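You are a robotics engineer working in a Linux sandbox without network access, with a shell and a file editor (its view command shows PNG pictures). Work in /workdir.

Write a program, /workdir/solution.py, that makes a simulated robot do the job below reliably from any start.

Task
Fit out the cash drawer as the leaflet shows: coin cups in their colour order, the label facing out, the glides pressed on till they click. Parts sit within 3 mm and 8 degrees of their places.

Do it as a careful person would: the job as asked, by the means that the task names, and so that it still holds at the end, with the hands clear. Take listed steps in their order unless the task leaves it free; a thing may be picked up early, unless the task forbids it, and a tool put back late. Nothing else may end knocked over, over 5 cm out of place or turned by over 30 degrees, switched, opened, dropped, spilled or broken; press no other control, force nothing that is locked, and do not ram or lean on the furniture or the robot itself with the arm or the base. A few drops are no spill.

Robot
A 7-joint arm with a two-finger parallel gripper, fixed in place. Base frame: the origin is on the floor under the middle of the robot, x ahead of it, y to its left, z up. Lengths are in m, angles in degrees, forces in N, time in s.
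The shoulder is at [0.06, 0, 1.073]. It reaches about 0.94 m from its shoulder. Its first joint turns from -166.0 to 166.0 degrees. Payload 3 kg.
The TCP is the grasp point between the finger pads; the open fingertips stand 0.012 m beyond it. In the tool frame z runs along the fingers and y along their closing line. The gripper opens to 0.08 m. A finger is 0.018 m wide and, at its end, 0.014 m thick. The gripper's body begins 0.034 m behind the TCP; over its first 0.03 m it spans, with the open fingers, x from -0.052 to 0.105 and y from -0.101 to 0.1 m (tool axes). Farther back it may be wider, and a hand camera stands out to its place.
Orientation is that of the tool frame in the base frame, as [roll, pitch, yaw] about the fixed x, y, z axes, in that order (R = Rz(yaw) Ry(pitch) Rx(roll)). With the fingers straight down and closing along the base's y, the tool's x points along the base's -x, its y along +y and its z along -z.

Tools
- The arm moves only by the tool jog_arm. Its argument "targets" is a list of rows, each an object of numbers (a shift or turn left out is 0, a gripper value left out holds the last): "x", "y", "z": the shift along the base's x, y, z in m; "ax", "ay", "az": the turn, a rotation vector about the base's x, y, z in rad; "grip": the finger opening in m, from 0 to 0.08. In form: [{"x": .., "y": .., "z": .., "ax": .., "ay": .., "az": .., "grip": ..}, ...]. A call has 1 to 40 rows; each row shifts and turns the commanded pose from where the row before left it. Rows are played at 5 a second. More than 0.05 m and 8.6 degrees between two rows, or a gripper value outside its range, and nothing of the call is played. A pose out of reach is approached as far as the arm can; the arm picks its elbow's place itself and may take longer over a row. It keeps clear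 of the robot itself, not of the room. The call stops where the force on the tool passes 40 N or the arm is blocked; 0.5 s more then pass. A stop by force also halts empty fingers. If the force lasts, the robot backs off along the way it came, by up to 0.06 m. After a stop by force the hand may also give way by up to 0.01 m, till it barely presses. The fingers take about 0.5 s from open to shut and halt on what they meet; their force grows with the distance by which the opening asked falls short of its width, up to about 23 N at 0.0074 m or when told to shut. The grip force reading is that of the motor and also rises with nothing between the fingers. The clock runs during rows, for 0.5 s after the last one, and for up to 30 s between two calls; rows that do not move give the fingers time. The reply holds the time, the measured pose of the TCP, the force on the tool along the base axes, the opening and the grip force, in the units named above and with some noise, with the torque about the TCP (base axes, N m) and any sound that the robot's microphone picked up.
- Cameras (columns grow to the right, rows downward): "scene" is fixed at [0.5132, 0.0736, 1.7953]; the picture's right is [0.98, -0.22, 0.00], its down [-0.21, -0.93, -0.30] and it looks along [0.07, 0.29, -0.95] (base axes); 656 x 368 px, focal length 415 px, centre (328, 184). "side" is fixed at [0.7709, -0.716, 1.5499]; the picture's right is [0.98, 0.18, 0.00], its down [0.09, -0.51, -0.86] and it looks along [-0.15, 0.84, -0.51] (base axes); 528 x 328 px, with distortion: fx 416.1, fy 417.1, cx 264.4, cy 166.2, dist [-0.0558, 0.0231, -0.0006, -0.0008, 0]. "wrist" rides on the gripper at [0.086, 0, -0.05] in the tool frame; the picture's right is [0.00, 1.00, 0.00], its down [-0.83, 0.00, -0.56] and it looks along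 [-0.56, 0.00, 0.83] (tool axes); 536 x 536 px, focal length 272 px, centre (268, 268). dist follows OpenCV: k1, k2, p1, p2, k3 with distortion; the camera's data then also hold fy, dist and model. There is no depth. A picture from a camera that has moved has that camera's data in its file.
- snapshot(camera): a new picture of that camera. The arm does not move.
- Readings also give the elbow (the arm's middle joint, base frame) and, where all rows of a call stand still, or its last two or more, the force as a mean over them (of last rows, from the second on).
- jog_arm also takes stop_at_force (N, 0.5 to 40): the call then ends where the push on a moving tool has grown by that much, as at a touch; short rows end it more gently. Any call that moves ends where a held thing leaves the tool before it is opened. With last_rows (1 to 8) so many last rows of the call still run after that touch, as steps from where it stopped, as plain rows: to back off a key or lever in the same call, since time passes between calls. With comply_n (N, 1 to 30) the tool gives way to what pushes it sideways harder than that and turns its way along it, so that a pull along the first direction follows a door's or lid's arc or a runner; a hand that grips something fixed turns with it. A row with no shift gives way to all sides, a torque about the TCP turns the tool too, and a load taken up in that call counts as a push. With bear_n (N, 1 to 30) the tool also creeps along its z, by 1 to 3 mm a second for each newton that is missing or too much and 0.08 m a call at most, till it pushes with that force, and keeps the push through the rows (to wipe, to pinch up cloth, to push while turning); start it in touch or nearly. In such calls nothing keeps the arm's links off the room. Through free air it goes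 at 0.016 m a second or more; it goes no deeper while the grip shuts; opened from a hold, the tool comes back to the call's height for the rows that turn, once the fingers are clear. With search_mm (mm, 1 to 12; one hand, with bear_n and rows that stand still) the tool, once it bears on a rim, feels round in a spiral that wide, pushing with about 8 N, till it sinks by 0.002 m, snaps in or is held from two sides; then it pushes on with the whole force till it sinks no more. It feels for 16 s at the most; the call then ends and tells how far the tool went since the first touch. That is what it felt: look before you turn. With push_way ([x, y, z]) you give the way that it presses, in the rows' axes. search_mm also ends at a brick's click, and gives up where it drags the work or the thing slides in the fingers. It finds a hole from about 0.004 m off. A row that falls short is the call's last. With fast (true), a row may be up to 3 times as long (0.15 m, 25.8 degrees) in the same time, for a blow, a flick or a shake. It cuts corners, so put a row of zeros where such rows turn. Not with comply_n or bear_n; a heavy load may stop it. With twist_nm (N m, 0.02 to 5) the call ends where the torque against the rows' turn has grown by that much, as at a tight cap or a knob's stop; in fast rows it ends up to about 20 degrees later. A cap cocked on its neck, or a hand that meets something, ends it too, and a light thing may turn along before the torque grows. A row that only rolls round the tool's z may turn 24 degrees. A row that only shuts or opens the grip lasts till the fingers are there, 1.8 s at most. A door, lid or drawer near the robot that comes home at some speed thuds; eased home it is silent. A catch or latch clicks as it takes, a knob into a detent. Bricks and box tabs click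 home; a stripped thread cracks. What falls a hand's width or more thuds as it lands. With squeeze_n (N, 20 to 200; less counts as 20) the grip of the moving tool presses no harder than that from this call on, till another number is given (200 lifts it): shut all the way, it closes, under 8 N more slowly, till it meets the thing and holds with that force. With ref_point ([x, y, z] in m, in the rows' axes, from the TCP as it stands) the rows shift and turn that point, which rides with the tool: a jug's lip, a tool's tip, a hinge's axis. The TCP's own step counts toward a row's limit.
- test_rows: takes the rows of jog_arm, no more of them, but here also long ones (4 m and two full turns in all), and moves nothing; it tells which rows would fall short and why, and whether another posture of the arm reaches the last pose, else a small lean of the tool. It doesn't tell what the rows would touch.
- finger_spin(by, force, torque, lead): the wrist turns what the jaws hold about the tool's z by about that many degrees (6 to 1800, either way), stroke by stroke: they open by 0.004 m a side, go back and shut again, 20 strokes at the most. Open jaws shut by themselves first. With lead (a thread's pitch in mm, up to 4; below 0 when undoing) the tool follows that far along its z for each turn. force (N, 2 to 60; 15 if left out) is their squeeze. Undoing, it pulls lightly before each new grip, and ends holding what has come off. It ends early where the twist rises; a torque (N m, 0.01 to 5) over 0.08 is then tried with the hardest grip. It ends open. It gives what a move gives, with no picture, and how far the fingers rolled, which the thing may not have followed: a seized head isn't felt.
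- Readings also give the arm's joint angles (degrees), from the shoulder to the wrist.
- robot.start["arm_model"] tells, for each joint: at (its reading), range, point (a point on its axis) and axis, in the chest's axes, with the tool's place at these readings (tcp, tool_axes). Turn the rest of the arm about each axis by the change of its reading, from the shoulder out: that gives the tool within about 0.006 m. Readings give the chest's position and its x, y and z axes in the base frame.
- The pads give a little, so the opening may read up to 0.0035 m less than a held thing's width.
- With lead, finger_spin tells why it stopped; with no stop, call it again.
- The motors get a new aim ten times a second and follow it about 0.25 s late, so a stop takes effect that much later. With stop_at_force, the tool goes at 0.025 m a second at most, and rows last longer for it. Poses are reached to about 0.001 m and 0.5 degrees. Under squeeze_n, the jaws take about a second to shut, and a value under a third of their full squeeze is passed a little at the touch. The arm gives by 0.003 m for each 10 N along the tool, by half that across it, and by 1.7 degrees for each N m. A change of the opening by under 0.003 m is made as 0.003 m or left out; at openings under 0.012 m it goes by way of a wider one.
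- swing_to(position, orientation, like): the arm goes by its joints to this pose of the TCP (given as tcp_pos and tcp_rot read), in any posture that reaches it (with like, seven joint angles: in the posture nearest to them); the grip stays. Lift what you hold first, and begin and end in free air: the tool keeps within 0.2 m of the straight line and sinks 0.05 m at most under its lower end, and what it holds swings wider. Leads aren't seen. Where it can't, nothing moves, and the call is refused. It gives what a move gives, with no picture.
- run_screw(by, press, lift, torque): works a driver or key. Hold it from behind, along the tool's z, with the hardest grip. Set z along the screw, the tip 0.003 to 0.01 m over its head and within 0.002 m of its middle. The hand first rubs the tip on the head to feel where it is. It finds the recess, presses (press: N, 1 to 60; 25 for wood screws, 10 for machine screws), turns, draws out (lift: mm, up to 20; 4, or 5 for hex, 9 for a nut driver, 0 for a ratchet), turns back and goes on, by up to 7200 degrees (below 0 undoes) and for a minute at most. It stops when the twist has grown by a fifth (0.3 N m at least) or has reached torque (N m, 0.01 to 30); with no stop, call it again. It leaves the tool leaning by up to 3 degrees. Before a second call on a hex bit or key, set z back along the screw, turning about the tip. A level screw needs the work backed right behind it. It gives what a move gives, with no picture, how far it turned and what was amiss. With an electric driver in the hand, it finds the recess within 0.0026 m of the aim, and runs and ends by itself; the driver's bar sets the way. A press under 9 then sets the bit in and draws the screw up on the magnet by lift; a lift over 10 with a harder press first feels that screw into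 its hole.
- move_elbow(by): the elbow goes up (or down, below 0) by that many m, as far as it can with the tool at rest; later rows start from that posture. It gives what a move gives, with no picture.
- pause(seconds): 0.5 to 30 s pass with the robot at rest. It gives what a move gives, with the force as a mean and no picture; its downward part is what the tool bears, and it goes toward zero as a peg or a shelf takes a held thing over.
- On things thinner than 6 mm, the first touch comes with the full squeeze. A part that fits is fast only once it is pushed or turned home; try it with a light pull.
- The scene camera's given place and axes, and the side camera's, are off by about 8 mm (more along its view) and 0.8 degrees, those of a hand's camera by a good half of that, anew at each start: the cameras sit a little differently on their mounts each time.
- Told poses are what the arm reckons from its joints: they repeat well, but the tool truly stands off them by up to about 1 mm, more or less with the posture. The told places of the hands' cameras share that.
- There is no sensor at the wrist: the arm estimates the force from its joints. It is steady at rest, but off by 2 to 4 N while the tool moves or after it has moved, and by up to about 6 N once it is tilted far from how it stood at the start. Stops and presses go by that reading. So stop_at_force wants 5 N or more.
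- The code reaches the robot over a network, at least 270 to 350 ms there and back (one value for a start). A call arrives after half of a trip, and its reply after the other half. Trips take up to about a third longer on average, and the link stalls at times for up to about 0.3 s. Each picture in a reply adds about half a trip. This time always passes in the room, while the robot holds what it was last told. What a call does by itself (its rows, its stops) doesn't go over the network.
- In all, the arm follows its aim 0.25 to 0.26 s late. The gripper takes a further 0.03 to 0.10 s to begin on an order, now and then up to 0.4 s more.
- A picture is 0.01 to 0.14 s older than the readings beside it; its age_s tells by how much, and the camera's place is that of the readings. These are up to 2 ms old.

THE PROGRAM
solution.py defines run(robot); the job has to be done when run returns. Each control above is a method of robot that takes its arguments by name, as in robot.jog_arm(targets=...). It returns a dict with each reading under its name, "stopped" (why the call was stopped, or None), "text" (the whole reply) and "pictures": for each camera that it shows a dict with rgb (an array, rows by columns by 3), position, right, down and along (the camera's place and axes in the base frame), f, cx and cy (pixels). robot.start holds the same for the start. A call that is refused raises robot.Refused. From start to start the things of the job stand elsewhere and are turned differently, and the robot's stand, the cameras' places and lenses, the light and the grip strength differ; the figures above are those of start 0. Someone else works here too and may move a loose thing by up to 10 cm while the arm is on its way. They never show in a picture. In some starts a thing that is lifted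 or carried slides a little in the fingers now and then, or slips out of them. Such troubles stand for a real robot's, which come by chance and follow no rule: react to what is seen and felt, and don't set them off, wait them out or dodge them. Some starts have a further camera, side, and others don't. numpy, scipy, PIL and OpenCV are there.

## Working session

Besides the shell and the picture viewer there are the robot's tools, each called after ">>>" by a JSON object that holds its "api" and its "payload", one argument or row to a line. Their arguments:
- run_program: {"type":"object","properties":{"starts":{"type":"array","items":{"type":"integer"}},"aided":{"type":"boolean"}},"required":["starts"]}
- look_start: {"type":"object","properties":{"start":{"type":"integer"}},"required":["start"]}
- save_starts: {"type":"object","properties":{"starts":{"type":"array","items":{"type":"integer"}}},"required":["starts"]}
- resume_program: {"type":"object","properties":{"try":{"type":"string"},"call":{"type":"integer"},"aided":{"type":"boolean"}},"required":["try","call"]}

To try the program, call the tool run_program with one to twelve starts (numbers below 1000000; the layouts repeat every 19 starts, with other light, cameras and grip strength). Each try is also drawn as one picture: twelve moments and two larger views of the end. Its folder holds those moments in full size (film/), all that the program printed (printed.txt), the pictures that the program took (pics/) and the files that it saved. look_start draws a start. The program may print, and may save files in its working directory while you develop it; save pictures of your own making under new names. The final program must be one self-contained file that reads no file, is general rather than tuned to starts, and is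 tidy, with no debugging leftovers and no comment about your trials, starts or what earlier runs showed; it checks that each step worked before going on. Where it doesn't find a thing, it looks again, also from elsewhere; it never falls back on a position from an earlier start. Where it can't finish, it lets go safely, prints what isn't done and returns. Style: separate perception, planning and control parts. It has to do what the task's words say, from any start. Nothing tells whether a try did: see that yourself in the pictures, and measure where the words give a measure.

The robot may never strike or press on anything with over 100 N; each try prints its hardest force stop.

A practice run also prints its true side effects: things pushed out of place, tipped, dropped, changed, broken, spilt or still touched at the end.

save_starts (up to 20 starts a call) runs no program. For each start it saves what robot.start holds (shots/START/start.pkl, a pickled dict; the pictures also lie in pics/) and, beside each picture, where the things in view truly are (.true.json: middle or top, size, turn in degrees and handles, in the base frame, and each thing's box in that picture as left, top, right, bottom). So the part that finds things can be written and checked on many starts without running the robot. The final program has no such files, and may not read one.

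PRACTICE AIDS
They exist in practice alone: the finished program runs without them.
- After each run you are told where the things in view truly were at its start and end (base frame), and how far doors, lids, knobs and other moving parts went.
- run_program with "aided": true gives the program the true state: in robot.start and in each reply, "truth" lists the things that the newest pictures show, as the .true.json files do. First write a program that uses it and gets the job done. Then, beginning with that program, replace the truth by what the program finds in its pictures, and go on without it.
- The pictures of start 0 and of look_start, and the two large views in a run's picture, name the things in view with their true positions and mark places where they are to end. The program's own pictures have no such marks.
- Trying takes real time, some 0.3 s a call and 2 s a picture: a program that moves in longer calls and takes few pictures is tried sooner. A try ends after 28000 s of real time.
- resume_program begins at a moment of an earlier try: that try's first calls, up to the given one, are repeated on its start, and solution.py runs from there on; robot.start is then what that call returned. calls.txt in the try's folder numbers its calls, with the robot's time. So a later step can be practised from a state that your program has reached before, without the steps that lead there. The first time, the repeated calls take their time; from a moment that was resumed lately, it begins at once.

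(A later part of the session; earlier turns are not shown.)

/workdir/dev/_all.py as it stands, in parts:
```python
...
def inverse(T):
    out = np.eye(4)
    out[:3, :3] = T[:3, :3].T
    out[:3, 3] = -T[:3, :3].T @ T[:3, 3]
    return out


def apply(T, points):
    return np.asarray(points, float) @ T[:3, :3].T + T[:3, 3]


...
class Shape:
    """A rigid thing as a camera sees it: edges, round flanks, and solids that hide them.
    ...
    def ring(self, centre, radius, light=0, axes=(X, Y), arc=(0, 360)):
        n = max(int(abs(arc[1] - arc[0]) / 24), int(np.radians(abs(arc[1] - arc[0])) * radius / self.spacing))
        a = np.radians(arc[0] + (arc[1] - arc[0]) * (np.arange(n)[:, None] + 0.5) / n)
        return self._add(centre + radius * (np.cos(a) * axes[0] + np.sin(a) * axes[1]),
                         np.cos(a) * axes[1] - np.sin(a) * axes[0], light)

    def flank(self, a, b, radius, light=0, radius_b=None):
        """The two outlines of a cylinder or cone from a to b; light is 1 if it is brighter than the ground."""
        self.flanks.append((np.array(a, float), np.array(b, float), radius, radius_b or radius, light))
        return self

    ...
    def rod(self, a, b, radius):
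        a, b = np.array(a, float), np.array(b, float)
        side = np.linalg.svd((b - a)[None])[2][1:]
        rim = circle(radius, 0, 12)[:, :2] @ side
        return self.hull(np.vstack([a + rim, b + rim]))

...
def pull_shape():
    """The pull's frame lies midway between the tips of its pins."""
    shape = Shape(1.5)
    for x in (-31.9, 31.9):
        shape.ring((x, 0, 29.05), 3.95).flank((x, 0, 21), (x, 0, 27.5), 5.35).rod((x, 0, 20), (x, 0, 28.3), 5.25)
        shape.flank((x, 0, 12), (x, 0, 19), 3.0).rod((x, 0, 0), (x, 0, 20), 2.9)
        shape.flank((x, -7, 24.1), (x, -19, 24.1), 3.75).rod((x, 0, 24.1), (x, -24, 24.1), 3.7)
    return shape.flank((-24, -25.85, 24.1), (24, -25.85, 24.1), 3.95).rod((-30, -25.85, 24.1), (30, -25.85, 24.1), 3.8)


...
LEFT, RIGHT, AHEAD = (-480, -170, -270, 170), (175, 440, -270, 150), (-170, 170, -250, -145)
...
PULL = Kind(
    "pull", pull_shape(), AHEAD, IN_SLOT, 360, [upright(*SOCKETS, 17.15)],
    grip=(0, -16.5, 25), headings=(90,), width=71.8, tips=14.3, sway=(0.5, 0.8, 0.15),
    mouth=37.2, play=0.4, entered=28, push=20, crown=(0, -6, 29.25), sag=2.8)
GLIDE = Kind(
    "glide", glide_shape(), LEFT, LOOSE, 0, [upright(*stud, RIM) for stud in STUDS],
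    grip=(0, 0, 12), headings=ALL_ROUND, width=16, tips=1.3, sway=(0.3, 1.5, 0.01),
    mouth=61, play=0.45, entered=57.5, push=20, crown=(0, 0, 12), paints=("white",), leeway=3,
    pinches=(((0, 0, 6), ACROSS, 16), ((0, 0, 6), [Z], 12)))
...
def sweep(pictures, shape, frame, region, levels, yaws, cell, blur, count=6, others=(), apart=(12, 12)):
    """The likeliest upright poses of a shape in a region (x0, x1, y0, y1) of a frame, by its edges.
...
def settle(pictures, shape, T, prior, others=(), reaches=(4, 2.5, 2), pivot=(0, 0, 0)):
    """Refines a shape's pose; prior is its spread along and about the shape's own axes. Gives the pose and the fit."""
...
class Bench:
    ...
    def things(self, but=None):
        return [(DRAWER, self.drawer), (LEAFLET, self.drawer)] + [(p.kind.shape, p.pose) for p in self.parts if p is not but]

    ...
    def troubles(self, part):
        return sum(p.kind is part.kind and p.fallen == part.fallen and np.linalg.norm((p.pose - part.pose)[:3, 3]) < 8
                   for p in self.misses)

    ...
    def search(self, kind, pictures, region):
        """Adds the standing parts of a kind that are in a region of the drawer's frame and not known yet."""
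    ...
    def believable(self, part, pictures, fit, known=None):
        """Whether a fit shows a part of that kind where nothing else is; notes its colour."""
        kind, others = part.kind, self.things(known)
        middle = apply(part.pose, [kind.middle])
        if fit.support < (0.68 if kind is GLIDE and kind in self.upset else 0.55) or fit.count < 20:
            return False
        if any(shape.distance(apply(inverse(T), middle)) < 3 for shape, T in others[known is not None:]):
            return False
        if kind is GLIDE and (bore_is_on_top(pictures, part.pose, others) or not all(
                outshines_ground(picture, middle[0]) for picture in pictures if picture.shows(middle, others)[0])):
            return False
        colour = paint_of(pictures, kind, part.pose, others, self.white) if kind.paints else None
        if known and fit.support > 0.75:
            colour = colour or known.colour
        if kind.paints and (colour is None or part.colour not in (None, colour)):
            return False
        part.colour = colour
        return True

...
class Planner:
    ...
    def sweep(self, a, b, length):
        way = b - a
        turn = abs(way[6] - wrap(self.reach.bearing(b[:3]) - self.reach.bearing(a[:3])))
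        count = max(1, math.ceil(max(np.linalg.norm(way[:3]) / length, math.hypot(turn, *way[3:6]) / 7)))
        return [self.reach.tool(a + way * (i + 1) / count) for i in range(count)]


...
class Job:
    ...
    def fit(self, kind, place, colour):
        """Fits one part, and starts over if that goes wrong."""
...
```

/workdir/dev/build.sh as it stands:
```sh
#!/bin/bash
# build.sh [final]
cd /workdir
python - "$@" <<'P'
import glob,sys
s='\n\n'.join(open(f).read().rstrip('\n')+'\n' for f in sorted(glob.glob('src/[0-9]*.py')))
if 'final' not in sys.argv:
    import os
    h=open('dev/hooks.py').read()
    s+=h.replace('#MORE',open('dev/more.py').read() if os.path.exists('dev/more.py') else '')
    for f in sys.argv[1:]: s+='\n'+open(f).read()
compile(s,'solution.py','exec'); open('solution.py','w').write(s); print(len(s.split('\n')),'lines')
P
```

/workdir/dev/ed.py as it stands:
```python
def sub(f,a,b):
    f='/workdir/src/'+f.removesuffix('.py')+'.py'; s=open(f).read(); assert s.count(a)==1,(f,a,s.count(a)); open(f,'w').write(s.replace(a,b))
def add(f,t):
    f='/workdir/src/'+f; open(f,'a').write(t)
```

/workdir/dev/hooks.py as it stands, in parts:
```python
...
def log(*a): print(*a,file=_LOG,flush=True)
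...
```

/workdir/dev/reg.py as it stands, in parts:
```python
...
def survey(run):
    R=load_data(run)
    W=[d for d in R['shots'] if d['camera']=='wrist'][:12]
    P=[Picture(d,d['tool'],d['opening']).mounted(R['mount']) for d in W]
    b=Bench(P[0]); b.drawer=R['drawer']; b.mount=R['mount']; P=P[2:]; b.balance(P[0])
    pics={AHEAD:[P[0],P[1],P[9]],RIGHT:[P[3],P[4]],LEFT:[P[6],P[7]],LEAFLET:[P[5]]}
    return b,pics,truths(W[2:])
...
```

```bash
cd /workdir/dev; cat > e1.py <<'E'
from ed import *
sub('20_shapes','''    """The pull's frame lies midway between the tips of its pins."""
    shape = Shape(1.5)
''','''    """The pull's frame lies midway between the tips of its pins. Of its bar only the ends count, as its highlights mislead."""
    shape = Shape(1.0)
''')
sub('20_shapes','''    return shape.flank((-24, -25.85, 24.1), (24, -25.85, 24.1), 3.95).rod((-30, -25.85, 24.1), (30, -25.85, 24.1), 3.8)
''','''        shape.flank((0.6 * x, -25.85, 24.1), (0.75 * x, -25.85, 24.1), 3.95)
    return shape.rod((-30, -25.85, 24.1), (30, -25.85, 24.1), 3.8)
''')
E
python e1.py; sed -i 's/^V=\[PULL.shape,.*$/V=[PULL.shape]/' q52.py; python q52.py & 
cat > q54.py <<'E'
from reg import *
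import glob
def old():
    shape = Shape(1.5)
    for x in (-31.9, 31.9):
        shape.ring((x, 0, 29.05), 3.95).flank((x, 0, 21), (x, 0, 27.5), 5.35).rod((x, 0, 20), (x, 0, 28.3), 5.25)
        shape.flank((x, 0, 12), (x, 0, 19), 3.0).rod((x, 0, 0), (x, 0, 20), 2.9)
        shape.flank((x, -7, 24.1), (x, -19, 24.1), 3.75).rod((x, 0, 24.1), (x, -24, 24.1), 3.7)
    return shape.flank((-24, -25.85, 24.1), (24, -25.85, 24.1), 3.95).rod((-30, -25.85, 24.1), (30, -25.85, 24.1), 3.8)
new=PULL.shape
for run in [r.split('/')[-1] for r in sorted(glob.glob('../runs/0[23]*')) if r>'../runs/028']:
    b,pics,L=survey(run); line=run
    for sh in (old(),new):
        PULL.shape=sh; b.parts=[]
        ev=[round(float(e)/3,2) for e,_ in sweep(pics[AHEAD],sh,b.drawer,AHEAD,PULL.levels,np.arange(0,360,4.),2.,1.3,2,b.things(),(14,14))]
        b.search(PULL,pics[AHEAD],AHEAD)
        if b.parts:
            T=b.parts[0].pose; f=settle(pics[AHEAD],sh,T,(.1,.1,.1,0,0,0),b.things(b.parts[0]))[1]
            line+=f' | {ev} {f.support:.2f} {apply(inverse(b.drawer)@T,(0,0,29)).round(1)}'
        else: line+=f' | {ev} NONE'
    print(line,flush=True)
E
python q54.py > q54.txt; wait; cat q54.txt
```

```text
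038_start87 61  | 0.67 0.67 y  1.49  1.49 z -0.78
038_start87 64  | 0.66 0.70 y  1.62  1.85 z -0.45
029_start50 18  | 0.89 0.89 y  0.68  0.68 z  1.18
029_start51 18  | 0.83 0.83 y -1.18 -1.28 z -0.22
029_start52 18  | 0.90 0.90 y -0.37 -0.49 z  0.66
029_start53 18  | 0.81 0.81 y  0.88  0.89 z  0.83
029_start54 18  | 0.78 0.79 y  0.52  0.52 z  0.68
029_start55 18  | 0.79 0.79 y -0.39 -0.39 z  0.47
030_start60 71  | 0.90 0.90 y -0.25 -0.25 z  0.66
030_start61 64  | 0.80 0.83 y -0.17  0.07 z  0.40
030_start62 63  | 0.91 0.91 y  0.57  0.57 z  0.47
030_start64 50  | 0.89 0.90 y -0.04 -0.04 z  0.40
030_start65 52  | 0.85 0.88 y  0.02  0.19 z  0.35
031_start66 50  | 0.79 0.80 y -0.02 -0.01 z  0.22
031_start67 50  | 0.86 0.86 y  0.16  0.06 z -0.00
031_start68 50  | 0.82 0.83 y  0.02  0.02 z -0.90
031_start69 50  | 0.82 0.82 y -0.30 -0.49 z  0.22
031_start70 51  | 0.90 0.91 y  0.49  0.60 z  0.73
031_start71 51  | 0.88 0.91 y -0.01 -0.18 z  0.11
038_start84 57  | 0.84 0.85 y  0.29  0.17 z -0.30
038_start85 51  | 0.76 0.77 y  1.05  1.20 z  0.38
038_start86 61  | 0.85 0.86 y  0.37  0.52 z  0.00
038_start87 58  | 0.82 0.82 y  0.42  0.42 z  0.77
038_start88 51  | 0.88 0.89 y  0.12  0.12 z -0.29
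038_start89 51  | 0.81 0.81 y -0.13  0.10 z  0.19
028_start38 | [0.24, 0.08] 0.67 [   0.4 -186.7   32.4] | [0.24, 0.1] 0.82 [   0.5 -187.9   33.4]
028_start48 | [0.24, 0.07] 0.77 [   0.3 -188.2   33.3] | [0.26, 0.11] 0.83 [   0.3 -187.9   33.7]
029_start50 | [0.25, 0.08] 0.84 [   0.4 -187.8   33.5] | [0.27, 0.12] 0.90 [   0.4 -187.7   33.8]
029_start51 | [0.26, 0.06] 0.72 [   0.3 -187.9   33.6] | [0.28, 0.11] 0.81 [   0.3 -187.8   33.8]
029_start52 | [0.26, 0.08] 0.85 [   0.5 -188.    33.8] | [0.26, 0.1] 0.88 [   0.5 -187.9   33.8]
029_start53 | [0.21, 0.07] 0.76 [   0.2 -187.8   33.2] | [0.22, 0.11] 0.84 [   0.3 -187.8   33.4]
029_start54 | [0.26, 0.07] 0.68 [   0.3 -187.3   34.7] | [0.26, 0.11] 0.87 [   0.3 -187.8   34. ]
029_start55 | [0.27, 0.1] 0.73 [   0.1 -186.6   34.5] | [0.28, 0.12] 0.78 [   0.2 -187.9   33.8]
030_start60 | [0.28, 0.11] 0.84 [   0.4 -188.1   34. ] | [0.26, 0.13] 0.85 [   0.4 -188.    34.1]
030_start61 | [0.25, 0.07] 0.85 [   0.2 -188.    33.5] | [0.28, 0.12] 0.86 [   0.2 -187.9   33.8]
030_start62 | [0.24, 0.08] 0.93 [   0.3 -187.9   33.7] | [0.24, 0.1] 0.92 [   0.3 -187.8   33.9]
030_start63 | [0.28, 0.08] 0.74 [   0.4 -188.3   33. ] | [0.31, 0.12] 0.77 [   0.3 -187.8   33.4]
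030_start64 | [0.3, 0.1] 0.79 [   0.2 -188.1   33.8] | [0.31, 0.12] 0.81 [   0.1 -187.9   34. ]
030_start65 | [0.33, 0.1] 0.80 [   0.6 -186.5   36.1] | [0.32, 0.13] 0.84 [   0.3 -188.    34.1]
031_start66 | [0.24, 0.06] 0.71 [   0.2 -188.1   33.3] | [0.28, 0.09] 0.82 [   0.2 -188.    33.5]
031_start67 | [0.26, 0.07] 0.82 [   0.6 -188.3   34.2] | [0.27, 0.11] 0.85 [   0.5 -188.1   34.2]
031_start68 | [0.27, 0.08] 0.83 [   0.5 -187.9   35. ] | [0.27, 0.09] 0.83 [   0.5 -188.    35. ]
031_start69 | [0.24, 0.09] 0.82 [   0.3 -187.8   34. ] | [0.26, 0.1] 0.85 [   0.3 -187.8   34.1]
031_start70 | [0.3, 0.08] 0.76 [   0.5 -188.6   32.3] | [0.31, 0.13] 0.83 [   0.1 -188.    33.6]
031_start71 | [0.27, 0.09] 0.91 [   0.2 -187.7   34. ] | [0.3, 0.13] 0.91 [   0.2 -187.5   34.3]Traceback (most recent call last):
  File "/workdir/dev/q54.py", line 12, in <module>
    b,pics,L=survey(run); line=run
             ~~~~~~^^^^^
  File "/workdir/dev/reg.py", line 15, in survey
    pics={AHEAD:[P[0],P[1],P[9]],RIGHT:[P[3],P[4]],LEFT:[P[6],P[7]],LEAFLET:[P[5]]}
                      ~^^^
IndexError: list index out of range
```

```bash
cd /workdir/dev; cat > e1.py <<'E'
from ed import *
sub('50_bench','''        if fit.support < (0.68 if kind is GLIDE and kind in self.upset else 0.55) or fit.count < 20:
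            return False
''','''        found_again = self.troubles(part) if known and not kind.is_loose else 0
        if fit.support < (0.68 if kind is GLIDE and kind in self.upset else 0.55 - 0.08 * found_again) or fit.count < 20:
            return False
''')
E
python e1.py; cd ..; dev/build.sh
```

```text
2450 lines
```

>>> {"api": "run_program", "payload": {
  "starts": [90,91,92,93,94,95]
}}

```text
start 90: the program ran to its end; ended at 959 s after 472 calls; force stops 0; side effects: none; picture: runs/039_start90/film.png
truly, at the start (base frame, m): long divider middle [0.235, 0.549, 0.767], turned 45.0 degrees; cross divider middle [0.319, 0.463, 0.767], turned 45.0 degrees; cross divider middle [0.291, 0.491, 0.767], turned 45.0 degrees; cross divider middle [0.262, 0.52, 0.767], turned 45.0 degrees; yellow coin cup middle [0.648, 0.175, 0.775], turned -44.0 degrees; note weight middle [0.63, -0.007, 0.77], turned 46.0 degrees; red coin cup middle [0.545, 0.059, 0.775], turned -77.0 degrees; note weight middle [0.666, 0.04, 0.77], turned -141.0 degrees; green coin cup middle [0.704, 0.21, 0.775], turned -47.0 degrees; note weight middle [0.72, 0.088, 0.77], turned 55.0 degrees; blue coin cup middle [0.599, 0.12, 0.775], turned -48.0 degrees; note weight middle [0.796, 0.134, 0.77], turned 15.0 degrees; drawer lock middle [0.446, 0.135, 0.767], turned -45.0 degrees; drawer pull middle [0.366, 0.21, 0.759], turned -45.0 degrees; cash label middle [0.292, 0.292, 0.764], turned -45.0 degrees; drawer glide middle [0.203, 0.561, 0.764], turned -56.0 degrees
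truly, at the end (base frame, m): long divider middle [0.474, 0.319, 0.768], turned -45.0 degrees; cross divider middle [0.457, 0.403, 0.768], turned 45.0 degrees; cross divider middle [0.508, 0.352, 0.768], turned 45.0 degrees; cross divider middle [0.559, 0.302, 0.768], turned 45.0 degrees; yellow coin cup middle [0.379, 0.377, 0.769], turned -45.0 degrees; note weight middle [0.467, 0.465, 0.764], turned -45.0 degrees; red coin cup middle [0.43, 0.326, 0.769], turned -45.0 degrees; note weight middle [0.518, 0.414, 0.764], turned -46.0 degrees; green coin cup middle [0.482, 0.275, 0.769], turned -45.0 degrees; note weight middle [0.569, 0.363, 0.764], turned -45.0 degrees; blue coin cup middle [0.532, 0.224, 0.769], turned -45.0 degrees; note weight middle [0.62, 0.312, 0.764], turned -45.0 degrees; drawer lock middle [0.491, 0.208, 0.785], turned -45.0 degrees; drawer pull middle [0.408, 0.251, 0.772], turned -45.0 degrees; cash label middle [0.355, 0.33, 0.778], turned -45.0 degrees; drawer glide middle [0.344, 0.407, 0.799], turned -76.0 degrees
The drawer is fitted out.

start 91: the program ran to its end; ended at 1187 s after 551 calls; force stops 0; side effects: none; picture: runs/039_start91/film.png
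truly, at the start (base frame, m): long divider middle [0.377, 0.62, 0.767], turned 45.0 degrees; cross divider middle [0.46, 0.534, 0.767], turned 45.0 degrees; cross divider middle [0.432, 0.562, 0.767], turned 45.0 degrees; cross divider middle [0.404, 0.59, 0.767], turned 45.0 degrees; yellow coin cup middle [0.799, 0.244, 0.775], turned -49.0 degrees; note weight middle [0.769, 0.068, 0.77], turned 53.0 degrees; red coin cup middle [0.699, 0.136, 0.775], turned -45.0 degrees; note weight middle [0.821, 0.118, 0.77], turned 45.0 degrees; green coin cup middle [0.854, 0.291, 0.775], turned -45.0 degrees; note weight middle [0.888, 0.156, 0.77], turned 170.0 degrees; blue coin cup middle [0.747, 0.195, 0.775], turned -36.0 degrees; note weight middle [0.925, 0.221, 0.77], turned 45.0 degrees; drawer lock middle [0.587, 0.205, 0.767], turned -45.0 degrees; drawer pull middle [0.507, 0.28, 0.759], turned -45.0 degrees; cash label middle [0.433, 0.363, 0.764], turned -45.0 degrees; drawer glide middle [0.339, 0.481, 0.764], turned -140.0 degrees
truly, at the end (base frame, m): long divider middle [0.616, 0.39, 0.768], turned -45.0 degrees; cross divider middle [0.598, 0.474, 0.768], turned 45.0 degrees; cross divider middle [0.649, 0.423, 0.768], turned 45.0 degrees; cross divider middle [0.701, 0.372, 0.768], turned 45.0 degrees; yellow coin cup middle [0.522, 0.448, 0.769], turned -45.0 degrees; note weight middle [0.608, 0.538, 0.764], turned -49.0 degrees; red coin cup middle [0.572, 0.396, 0.769], turned -45.0 degrees; note weight middle [0.66, 0.485, 0.764], turned -45.0 degrees; green coin cup middle [0.622, 0.345, 0.769], turned -45.0 degrees; note weight middle [0.711, 0.434, 0.764], turned -45.0 degrees; blue coin cup middle [0.674, 0.295, 0.769], turned -45.0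 degrees; note weight middle [0.762, 0.383, 0.764], turned -45.0 degrees; drawer lock middle [0.633, 0.278, 0.785], turned -45.0 degrees; drawer pull middle [0.549, 0.322, 0.772], turned -45.0 degrees; cash label middle [0.497, 0.4, 0.778], turned -45.0 degrees; drawer glide middle [0.596, 0.589, 0.799], turned -149.0 degrees
The drawer is fitted out.

start 92: the program ran to its end; ended at 974 s after 468 calls; force stops 1, the hardest at 40 N; side effects: none; picture: runs/039_start92/film.png
truly, at the start (base frame, m): long divider middle [0.271, 0.585, 0.767], turned 45.0 degrees; cross divider middle [0.354, 0.499, 0.767], turned 45.0 degrees; cross divider middle [0.326, 0.527, 0.767], turned 45.0 degrees; cross divider middle [0.298, 0.555, 0.767], turned 45.0 degrees; yellow coin cup middle [0.703, 0.202, 0.775], turned -42.0 degrees; note weight middle [0.655, 0.032, 0.77], turned 114.0 degrees; red coin cup middle [0.606, 0.096, 0.775], turned -36.0 degrees; note weight middle [0.727, 0.101, 0.77], turned 46.0 degrees; green coin cup middle [0.748, 0.256, 0.775], turned -45.0 degrees; note weight middle [0.77, 0.141, 0.77], turned 45.0 degrees; blue coin cup middle [0.648, 0.162, 0.775], turned -51.0 degrees; note weight middle [0.801, 0.181, 0.77], turned 47.0 degrees; drawer lock middle [0.481, 0.17, 0.767], turned -45.0 degrees; drawer pull middle [0.401, 0.245, 0.759], turned -45.0 degrees; cash label middle [0.327, 0.327, 0.764], turned -45.0 degrees; drawer glide middle [0.243, 0.408, 0.764], turned 94.0 degrees
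truly, at the end (base frame, m): long divider middle [0.51, 0.355, 0.768], turned -45.0 degrees; cross divider middle [0.492, 0.439, 0.768], turned 45.0 degrees; cross divider middle [0.543, 0.388, 0.768], turned 45.0 degrees; cross divider middle [0.594, 0.337, 0.768], turned 45.0 degrees; yellow coin cup middle [0.414, 0.412, 0.769], turned -45.0 degrees; note weight middle [0.503, 0.501, 0.764], turned -45.0 degrees; red coin cup middle [0.466, 0.362, 0.769], turned -45.0 degrees; note weight middle [0.554, 0.449, 0.764], turned -45.0 degrees; green coin cup middle [0.517, 0.31, 0.769], turned -45.0 degrees; note weight middle [0.605, 0.399, 0.764], turned -45.0 degrees; blue coin cup middle [0.567, 0.259, 0.769], turned -45.0 degrees; note weight middle [0.655, 0.347, 0.764], turned -45.0 degrees; drawer lock middle [0.526, 0.243, 0.785], turned -45.0 degrees; drawer pull middle [0.443, 0.287, 0.772], turned -45.0 degrees; cash label middle [0.39, 0.365, 0.778], turned -45.0 degrees; drawer glide middle [0.49, 0.554, 0.799], turned 83.0 degrees
The drawer is fitted out.

start 93: the program ran to its end; ended at 954 s after 468 calls; force stops 0; side effects: none; picture: runs/039_start93/film.png
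truly, at the start (base frame, m): long divider middle [0.271, 0.585, 0.767], turned 45.0 degrees; cross divider middle [0.354, 0.499, 0.767], turned 45.0 degrees; cross divider middle [0.326, 0.527, 0.767], turned 45.0 degrees; cross divider middle [0.298, 0.555, 0.767], turned 45.0 degrees; yellow coin cup middle [0.696, 0.216, 0.775], turned -43.0 degrees; note weight middle [0.678, 0.051, 0.77], turned 44.0 degrees; red coin cup middle [0.59, 0.105, 0.775], turned -43.0 degrees; note weight middle [0.715, 0.082, 0.77], turned 45.0 degrees; green coin cup middle [0.748, 0.256, 0.775], turned -45.0 degrees; note weight middle [0.77, 0.121, 0.77], turned -171.0 degrees; blue coin cup middle [0.65, 0.166, 0.775], turned -30.0 degrees; note weight middle [0.815, 0.193, 0.77], turned 42.0 degrees; drawer lock middle [0.481, 0.17, 0.767], turned -45.0 degrees; drawer pull middle [0.401, 0.245, 0.759], turned -45.0 degrees; cash label middle [0.327, 0.327, 0.764], turned -45.0 degrees; drawer glide middle [0.264, 0.639, 0.764], turned 84.0 degrees
truly, at the end (base frame, m): long divider middle [0.51, 0.355, 0.768], turned -45.0 degrees; cross divider middle [0.492, 0.439, 0.768], turned 45.0 degrees; cross divider middle [0.543, 0.388, 0.768], turned 45.0 degrees; cross divider middle [0.594, 0.337, 0.768], turned 45.0 degrees; yellow coin cup middle [0.414, 0.412, 0.769], turned -45.0 degrees; note weight middle [0.503, 0.5, 0.764], turned -45.0 degrees; red coin cup middle [0.466, 0.362, 0.769], turned -45.0 degrees; note weight middle [0.554, 0.449, 0.764], turned -45.0 degrees; green coin cup middle [0.516, 0.31, 0.769], turned -45.0 degrees; note weight middle [0.605, 0.399, 0.764], turned -45.0 degrees; blue coin cup middle [0.568, 0.258, 0.769], turned -45.0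 degrees; note weight middle [0.655, 0.348, 0.764], turned -45.0 degrees; drawer lock middle [0.526, 0.243, 0.785], turned -45.0 degrees; drawer pull middle [0.443, 0.287, 0.772], turned -45.0 degrees; cash label middle [0.39, 0.365, 0.778], turned -45.0 degrees; drawer glide middle [0.379, 0.443, 0.799], turned 64.0 degrees
The drawer is fitted out.

start 94: the program ran to its end; ended at 966 s after 469 calls; force stops 0; side effects: none; picture: runs/039_start94/film.png
truly, at the start (base frame, m): long divider middle [0.306, 0.549, 0.767], turned 45.0 degrees; cross divider middle [0.39, 0.463, 0.767], turned 45.0 degrees; cross divider middle [0.361, 0.491, 0.767], turned 45.0 degrees; cross divider middle [0.333, 0.52, 0.767], turned 45.0 degrees; yellow coin cup middle [0.729, 0.176, 0.775], turned -40.0 degrees; note weight middle [0.691, -0.004, 0.77], turned 43.0 degrees; red coin cup middle [0.629, 0.074, 0.775], turned -39.0 degrees; note weight middle [0.752, 0.059, 0.77], turned 38.0 degrees; green coin cup middle [0.777, 0.219, 0.775], turned -41.0 degrees; note weight middle [0.791, 0.101, 0.77], turned 41.0 degrees; blue coin cup middle [0.685, 0.126, 0.775], turned -50.0 degrees; note weight middle [0.837, 0.139, 0.77], turned 28.0 degrees; drawer lock middle [0.516, 0.135, 0.767], turned -45.0 degrees; drawer pull middle [0.437, 0.21, 0.759], turned -45.0 degrees; cash label middle [0.363, 0.292, 0.764], turned -45.0 degrees; drawer glide middle [0.195, 0.5, 0.764], turned -69.0 degrees
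truly, at the end (base frame, m): long divider middle [0.545, 0.319, 0.768], turned -45.0 degrees; cross divider middle [0.528, 0.403, 0.768], turned 45.0 degrees; cross divider middle [0.579, 0.353, 0.768], turned 45.0 degrees; cross divider middle [0.63, 0.301, 0.768], turned 45.0 degrees; yellow coin cup middle [0.45, 0.377, 0.769], turned -45.0 degrees; note weight middle [0.538, 0.465, 0.764], turned -45.0 degrees; red coin cup middle [0.502, 0.326, 0.769], turned -45.0 degrees; note weight middle [0.589, 0.414, 0.764], turned -45.0 degrees; green coin cup middle [0.552, 0.275, 0.769], turned -45.0 degrees; note weight middle [0.64, 0.363, 0.764], turned -45.0 degrees; blue coin cup middle [0.603, 0.224, 0.769], turned -45.0 degrees; note weight middle [0.69, 0.312, 0.764], turned -45.0 degrees; drawer lock middle [0.562, 0.209, 0.785], turned -45.0 degrees; drawer pull middle [0.478, 0.251, 0.772], turned -45.0 degrees; cash label middle [0.425, 0.33, 0.778], turned -45.0 degrees; drawer glide middle [0.525, 0.518, 0.799], turned -98.0 degrees
The drawer is fitted out.

start 95: the program ran to its end; ended at 990 s after 487 calls; force stops 0; side effects: none; picture: runs/039_start95/film.png
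truly, at the start (base frame, m): long divider middle [0.342, 0.655, 0.767], turned 45.0 degrees; cross divider middle [0.425, 0.569, 0.767], turned 45.0 degrees; cross divider middle [0.397, 0.598, 0.767], turned 45.0 degrees; cross divider middle [0.368, 0.626, 0.767], turned 45.0 degrees; yellow coin cup middle [0.772, 0.267, 0.775], turned -48.0 degrees; note weight middle [0.759, 0.128, 0.77], turned 31.0 degrees; red coin cup middle [0.664, 0.172, 0.775], turned -45.0 degrees; note weight middle [0.813, 0.154, 0.77], turned 46.0 degrees; green coin cup middle [0.812, 0.326, 0.775], turned -44.0 degrees; note weight middle [0.847, 0.197, 0.77], turned -133.0 degrees; blue coin cup middle [0.72, 0.226, 0.775], turned -55.0 degrees; note weight middle [0.886, 0.266, 0.77], turned -166.0 degrees; drawer lock middle [0.552, 0.241, 0.767], turned -45.0 degrees; drawer pull middle [0.472, 0.316, 0.759], turned -45.0 degrees; cash label middle [0.398, 0.398, 0.764], turned -45.0 degrees; drawer glide middle [0.238, 0.603, 0.764], turned -8.0 degrees
truly, at the end (base frame, m): long divider middle [0.581, 0.425, 0.768], turned -45.0 degrees; cross divider middle [0.563, 0.509, 0.768], turned 45.0 degrees; cross divider middle [0.614, 0.459, 0.768], turned 45.0 degrees; cross divider middle [0.666, 0.408, 0.768], turned 45.0 degrees; yellow coin cup middle [0.486, 0.483, 0.769], turned -45.0 degrees; note weight middle [0.573, 0.571, 0.764], turned -45.0 degrees; red coin cup middle [0.536, 0.432, 0.769], turned -45.0 degrees; note weight middle [0.624, 0.52, 0.764], turned -45.0 degrees; green coin cup middle [0.587, 0.381, 0.769], turned -45.0 degrees; note weight middle [0.675, 0.469, 0.764], turned -45.0 degrees; blue coin cup middle [0.638, 0.329, 0.769], turned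 -45.0 degrees; note weight middle [0.726, 0.418, 0.764], turned -45.0 degrees; drawer lock middle [0.597, 0.314, 0.785], turned -45.0 degrees; drawer pull middle [0.514, 0.357, 0.772], turned -45.0 degrees; cash label middle [0.462, 0.436, 0.778], turned -45.0 degrees; drawer glide middle [0.45, 0.513, 0.799], turned -27.0 degrees
The drawer is fitted out.
```

```bash
cd /workdir; python dev/sm.py 039; cat dev/show.sh; grep -n "passed its limit" runs/039_start92/log.txt | cut -c1-200
```

```text
039_start90 calls 472 t 936 snaps 4 presses 11 [-0.74,0.13] The drawer is fitted out.
039_start91 calls 551 t 1164 snaps 4 presses 11 [-0.74,0.77] The drawer is fitted out.
      194:stopover
      232:stopover
      241:SLIP note weight brass  67.47] 
      241:take the note weight did not come up
      241:take the note weight did not come up
039_start92 calls 468 t 949 snaps 4 presses 11 [0.08,0.69] The drawer is fitted out.
      309:HARD  stopped in row 22: the force on the tool passed its limit at 40 N (th
039_start93 calls 468 t 931 snaps 4 presses 11 [-1.23,0.44] The drawer is fitted out.
039_start94 calls 469 t 943 snaps 4 presses 11 [-0.75,1.15] The drawer is fitted out.
      272:slide coin cup green -19.06  
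039_start95 calls 487 t 967 snaps 4 presses 11 [-0.65,1.43] The drawer is fitted out.
      219:stopover
show(){ awk -v a=$2 -v b=$3 '/^\[/{n=substr($1,2)+0} n>=a&&n<=b' runs/$1/log.txt | sed "s/np.float64//g; s/  */ /g; s/{'stop_at_force': \([0-9.]*\)}/s\1/; s/jog_arm/j/; s/stopped in row/STOP/; s/the force on the tool.*//; s/ q=.*//" | cut -c1-${W:-125}; }
375:[309] jog_arm 22 {'stop_at_force': 8.0} [  90.39 -111.18   67.58] F [-0.3, 0.3, 0.9] op 0.0033 stops so far: 1, the hardest at 40 N | stopped in row 22: the force on the tool passed its limit at 4
```

View /workdir/runs/039_start91/film.png

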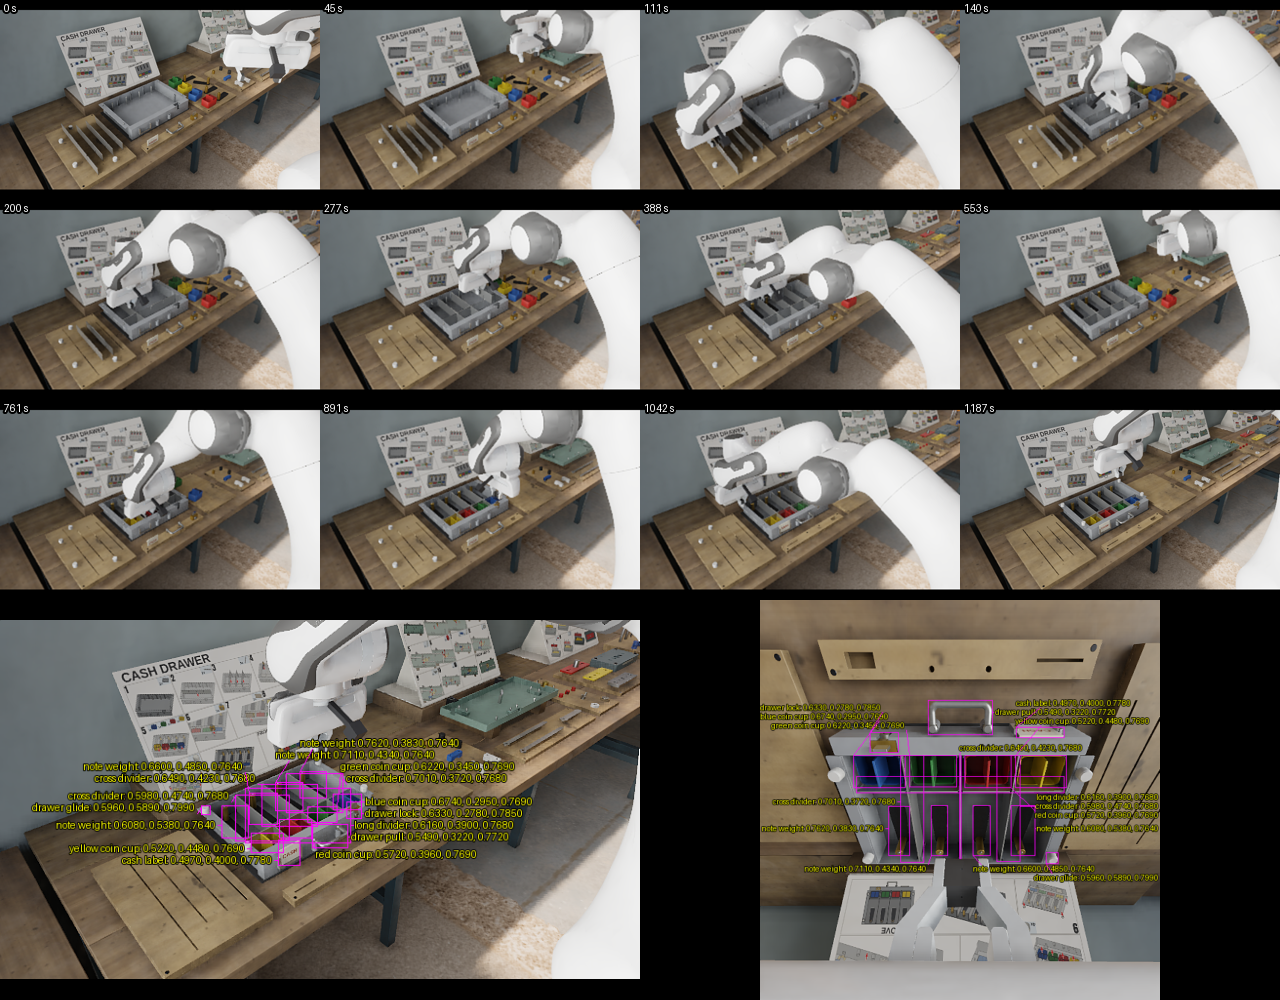

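```bash
cd /workdir; source dev/show.sh; W=260 show 039_start92 300 322; echo; W=170 show 039_start94 262 290; echo;  W=150 show 039_start91 118 140
```

```text
[300] j 5 s8.0 [ 109.99 -195.05 55.28] F [-0.2, -0.4, 0.5] op 0.015 
[301] j 4 s8.0 [ 109.92 -194.7 50.18] F [-0.5, 0.1, 1.7] op 0.015 
[302] j 1 [ 109.99 -194.63 49.78] F [0.1, 0.3, 1.5] op 0.0033 
[303] j 5 [ 109.56 -194.91 69.68] F [-0.4, 0.5, -1.3] op 0.0033 
 TAKEN lock brass [ 110.07 -195.04 5.07 -0. 0. 0.55] heading 1 lean 0 [-0.08 0. 0.21 0. -0.1 0. ]
[304] j 7 [ 89.68 -110.75 115.38] F [0.2, 0.3, -1.3] op 0.0033 
[306] pic 47 t=657.1
 in_hand [ 0.01 -0.22 0.59 -0.11 0.13 0.07] [((0.81), 46)] 
 drawer_in [ 0.3 -0.44 -0.07] [ 0.08 -0.03 -0.02] 0.81 202
[307] j 5 s8.0 [ 89.83 -110.47 104.18] F [0.2, 0.0, -0.3] op 0.0033 
[308] j 5 s8.0 [ 90.04 -111.11 98.58] F [-0.1, 0.1, 0.4] op 0.0033 
[309] j 22 s8.0 [ 90.39 -111.18 67.58] F [-0.3, 0.3, 0.9] op 0.0033 stops so far: 1, the hardest at 40 N | STOP 22: 
 INSERTED lock [ 0.53 -0.6 0.46 -0.11 0.13 -0.17]
[310] j 1 [ 90.39 -111.18 67.48] F [0.1, 0.3, 0.1] op 0.0153 stops so far: 1, the hardest at 40 N
[311] j 5 [ 90.18 -111.11 107.28] F [-0.2, 0.2, -1.3] op 0.0153 stops so far: 1, the hardest at 40 N
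[312] j 1 [ 90.18 -110.96 107.68] F [-0.6, 0.4, -1.3] op 0.0 stops so far: 1, the hardest at 40 N
[313] j 1 [ 90.17 -117.19 107.98] F [-0.1, 1.2, -0.5] op 0.0 stops so far: 1, the hardest at 40 N
[314] j 4 s8.0 [ 90.39 -117.12 93.08] F [0.4, 0.1, 1.1] op 0.0 stops so far: 1, the hardest at 40 N
[315] j 24 s20 [ 89.89 -116.62 79.88] F [-0.2, -0.4, 1.1] op 0.0 stops so far: 1, the hardest at 40 N | STOP 20: 
[316] j 4 [ 89.68 -117.4 104.68] F [-0.5, 0.2, 0.6] op 0.0 stops so far: 1, the hardest at 40 N
 PRESSED lock 20 [0.08 0.65]
 SECURE lock True [ 0.31 -0.41 0. 0. 0. 0. ]
[317] j 26 [-109.92 -196.17 93.98] F [-0.5, -0.7, 0.3] op 0.0 stops so far: 1, the hardest at 40 N
[318] j 1 [-110.06 -196.02 93.68] F [-0.6, -0.7, 0.0] op 0.015 stops so far: 1, the hardest at 40 N
[320] pic 48 t=689.3
 refit label True [ 0.06 0.11 0.05 -0. 0. 0.02] [((0.85), 100)] 
[321] j 6 s8.0 [-109.78 -195.32 66.78] F [0.2, 1.1, 1.2] op 0.015 stops so far: 1, the hardest at 40 N
[322] j 5 s8.0 [-110.77 -195.03 56.08] F [0.0, -0.9, -0.7] op 0.015 stops so far: 1, the hardest at 40 N

[263] pic 40 t=565.4
 refit coin cup True [ 0.03 0.14 -0.14 0. -0. 0.06] [((0.92), 209), ((0.92), 209), ((0.45), 103)] 
[264] j 6 s8.0 [234.85 46.74 72.16] F [0.3, 0.7, 0.5] op 0.015 
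[265] j 5 s8.0 [234.42 47.17 62.26] F [-0.4, 0.8, 0.7] op 0.015 
[266] j 4 s8.0 [234.63 47.24 51.26] F [0.3, 0.0, 1.2] op 0.015 
[267] j 5 s8.0 [234.77 47.38 46.86] F [1.0, -0.3, 1.6] op 0.015 
[268] j 1 [234.7 47.45 46.46] F [-0.3, 0.2, 2.2] op 0.003 
[269] j 5 [234.21 47.52 66.26] F [0.2, 0.4, -1.2] op 0.003 
 TAKEN coin cup green [234.42 47.37 11.86 0. -0. 4.29] heading 94 lean 0 [ 0.06 0. 0.6 -0. -0.3 0. ]
[270] j 14 [ 36.57 -74.17 105.26] F [1.9, -0.4, -0.2] op 0.0018 
[272] pic 41 t=581.9
 in_hand [ -0.17 2.43 -19.06 0.11 -0. -0.18] [((0.76), 130)] 
 drawer_in [-0.07 0.09 -0.17] [0.06 0.04 0.03] 0.88 559
[273] j 9 s8.0 [ 35.93 -75.51 113.46] F [1.0, 0.4, -2.4] op 0.0018 
[274] j 5 s8.0 [ 36. -75.58 108.46] F [0.0, 0.9, 0.4] op 0.0018 
[275] j 34 s8.0 [ 36.5 -76.36 60.36] F [0.3, 0.3, 1.8] op 0.0018 STOP 34: 
 INSERTED coin cup [ 0.32 -0.14 0.71 0.21 -0. -0.08]
[276] j 1 [ 36.5 -76.36 60.26] F [0.6, 0.3, 1.2] op 0.015 
[277] j 5 [ 36.22 -75.79 100.26] F [0.5, 0.0, -1.5] op 0.015 
[278] j 1 [ 36.36 -75.65 94.66] F [0.5, -0.1, 0.1] op 0.015 
[280] pic 42 t=600.7
 refit coin cup True [ 0.23 0.9 -0.25 0. -0. 0.23] [((0.97), 140), ((0.97), 140), ((0.63), 82)] 
 drawer_in [0.27 0.1 0.01] [0.06 0.02 0.02] 0.87 507
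 SECURE coin cup True [ 0.12 1.03 -0.25 0. -0. 0.23]
[281] j 5 [235.76 -83.29 100.96] F [-1.0, 0.7, 0.4] op 0.015 
[283] pic 43 t=604.9
 refit coin cup True [-0.13 -0.36 -0.35 -0. -0. -0.26] [((0.89), 204), ((0.89), 204), ((0.35), 79)] 
[284] j 6 s8.0 [235.48 -83.72 71.96] F [0.8, -0.1, 0.5] op 0.015 
[285] j 5 s8.0 [235.62 -83.58 61.66] F [0.9, -0.5, 1.0] op 0.015 
[286] j 5 s8.0 [235.55 -83.79 51.26] F [0.3, 0.4, 2.5] op 0.015 
[287] j 5 s8.0 [235.41 -84.07 46.26] F [0.2, 0.6, 2.3] op 0.015 
[288] j 1 [235.41 -84.07 46.36] F [0.2, 0.6, 2.2] op 0.003 
[289] j 5 [235.13 -84.07 66.26] F [0.2, 0.5, -2.2] op 0.003 
 TAKEN coin cup blue [235.45 -83.32 11.65 -0. -0. 174.49] heading 85 lean 0 [-0.75 0. 0.71 0. 0. 0. ]
[290] j 10 [107.85 -74.87 105.26] F [1.2, 0.6, 0.0] op 0.003 

[118] j 5 s8.0 [-292.75 -74.76 32.47] F [-1.1, 1.3, 1.2] op 0.015 
[119] j 1 [-292.68 -74.83 32.77] F [-1.0, 1.2, 1.2] op 0.002 
[120] j 5 [-292.54 -74.83 52.27] F [-0.1, 0.0, 0.2] op 0.002 
 TAKEN cross divider None [-292.74 -54.68 5.04 -0. 0. 90.06] heading 90 lean 0 [-0.15 0. -0.27 0. 0.1 0. ]
[121] j 23 [ 73.18 -20.4 98.67] F [-0.8, 0.1, 0.3] op 0.002 
[123] pic 21 t=273.1
 drawer_in [-0.04 -0.3 -0.22] [ 0.05 -0.03 0.01] 0.79 409
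[124] j 5 s8.0 [ 72.19 -20.54 87.67] F [-0.9, -0.5, 0.6] op 0.002 
[125] j 5 s8.0 [ 72.05 -20.4 82.87] F [-1.3, -0.1, 0.1] op 0.002 
[126] j 34 s8.0 [ 71.97 -19.48 34.07] F [-2.3, -0.9, 3.9] op 0.002 
 INSERTED cross divider [ 0.67 0. 0.34 -0.1 -0. 0.08]
[127] j 1 [ 71.97 -19.48 33.97] F [-1.3, -0.4, 0.5] op 0.015 
[128] j 5 [ 72.26 -19.9 72.47] F [-0.2, -0.3, -0.5] op 0.015 
[129] j 1 [ 72.26 -19.9 72.27] F [-0.3, -0.2, -0.5] op 0.0 
[130] j 3 [77.89 -0.52 71.67] F [-0.6, 0.0, -0.1] op 0.0 
[131] j 5 s8.0 [78.03 -0.38 76.57] F [0.6, 0.0, -0.9] op 0.0 
[132] j 20 s10 [78.24 -0.45 62.27] F [-1.1, -0.9, 2.3] op 0.0 STOP 17: 
[133] j 4 [78.46 -0.38 86.37] F [1.4, 0.0, 0.2] op 0.0 
 PRESSED cross divider 10 [-0.54 0.41]
 SECURE cross divider True [-0.27 0.02 0. 0. 0. 0. ]
[134] j 15 [ 302.83 -170.92 97.77] F [-0.2, -0.9, 0.8] op 0.0 
[135] j 1 [ 303.19 -171.27 97.67] F [-0.3, 0.1, 0.4] op 0.024 
[137] pic 22 t=308.8
 refit note weight True [0.22 0.7 0.38 0. 0. 0.01] [((0.88), 148), ((0.88), 148), ((0.46), 77)] 
[138] j 6 s8.0 [ 302.83 -170.64 69.07] F [-0.2, -1.5, 0.6] op 0.024 
[139] j 4 s8.0 [ 302.97 -170.5 60.07] F [0.2, -0.2, 1.4] op 0.024 
[140] j 4 s8.0 [ 302.69 -170.92 48.57] F [-0.6, -0.9, 1.0] op 0.024 
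```

```bash
cd /workdir; cat > dev/hard.py <<'E'
import glob,re,sys
for f in sorted(glob.glob('/workdir/runs/*/log.txt')):
    if f.split('/')[-2]<(sys.argv[1] if sys.argv[1:] else '0'): continue
    kind=''
    for l in open(f):
        if 'TAKEN' in l: kind=l.split('TAKEN ')[1].split(' [')[0]
        if 'passed its limit' in l:
            m=re.search(r'limit at (\d+)',l)
            print(f.split('/')[-2],kind,re.sub(r'\s+',' ',l.split(' F [')[0]).replace("'stop_at_force': ",'s')[:80],re.search(r'op \S+',l).group(0),m and m.group(1),re.search(r'row \d+',l).group(0))
E
python dev/hard.py; grep -h "passed its limit" runs/039_start92/calls.txt runs/039_start92/log.txt | cut -c150-; sed -n 309,310p runs/039_start92/calls.txt | cut -c1-400
```

```text
024_start14 lock brass [324] jog_arm 23 {s8.0} [ 89.93 -111.31 67.97] op 0.0034 40 row 23
026_start13 lock brass [7802] jog_arm 5 {'bear_n': 8.0} [ 100.02 -154.03 42.98] op 0.0001 41 row 2
027_start43 label None [424] jog_arm 22 {s15} [ -92.12 -117.67 70.52] op 0.0 40 row 13
030_start65 label None [372] jog_arm 22 {s15} [ -91.63 -117.71 70.65] op 0.0 53 row 12
033_start72 cross divider None [589] jog_arm 15 [ 4.51 9.5 147.74] op 0.002 60 row 13
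033_start74 label None [110] jog_arm 12 {s8.0} [ -87.92 -124.36 65.22] op 0.0 40 row 9
033_start75 label None [230] jog_arm 18 {'bear_n': 8.0} [ -91.7 -130.33 68.61] op 0.0 118 row 6
034_start76 label None [143] jog_arm 1 [-111.92 -264.59 1.72] op 0.0149 40 row 1
035_start83 label None [114] jog_arm 23 {s15} [ -93.38 -116.29 77.72] op 0.0 92 row 14
035_start83 long divider None [169] jog_arm 12 {s8.0} [-312.27 -50.87 41.42] op 0.0 40 row 12
035_start83 long divider None [170] jog_arm 8 {'bear_n': 8.0, s16.0} [-312.27 -50.87 41.92] op 0.0 40 row 2
039_start92 lock brass [309] jog_arm 22 {s8.0} [ 90.39 -111.18 67.58] op 0.0033 40 row 22
22: the force on the tool passed its limit at 40 N (the readings are from after the stop); the commanded pose is now the measured one
309 667.0 s jog_arm
310 668.1 s jog_arm
```

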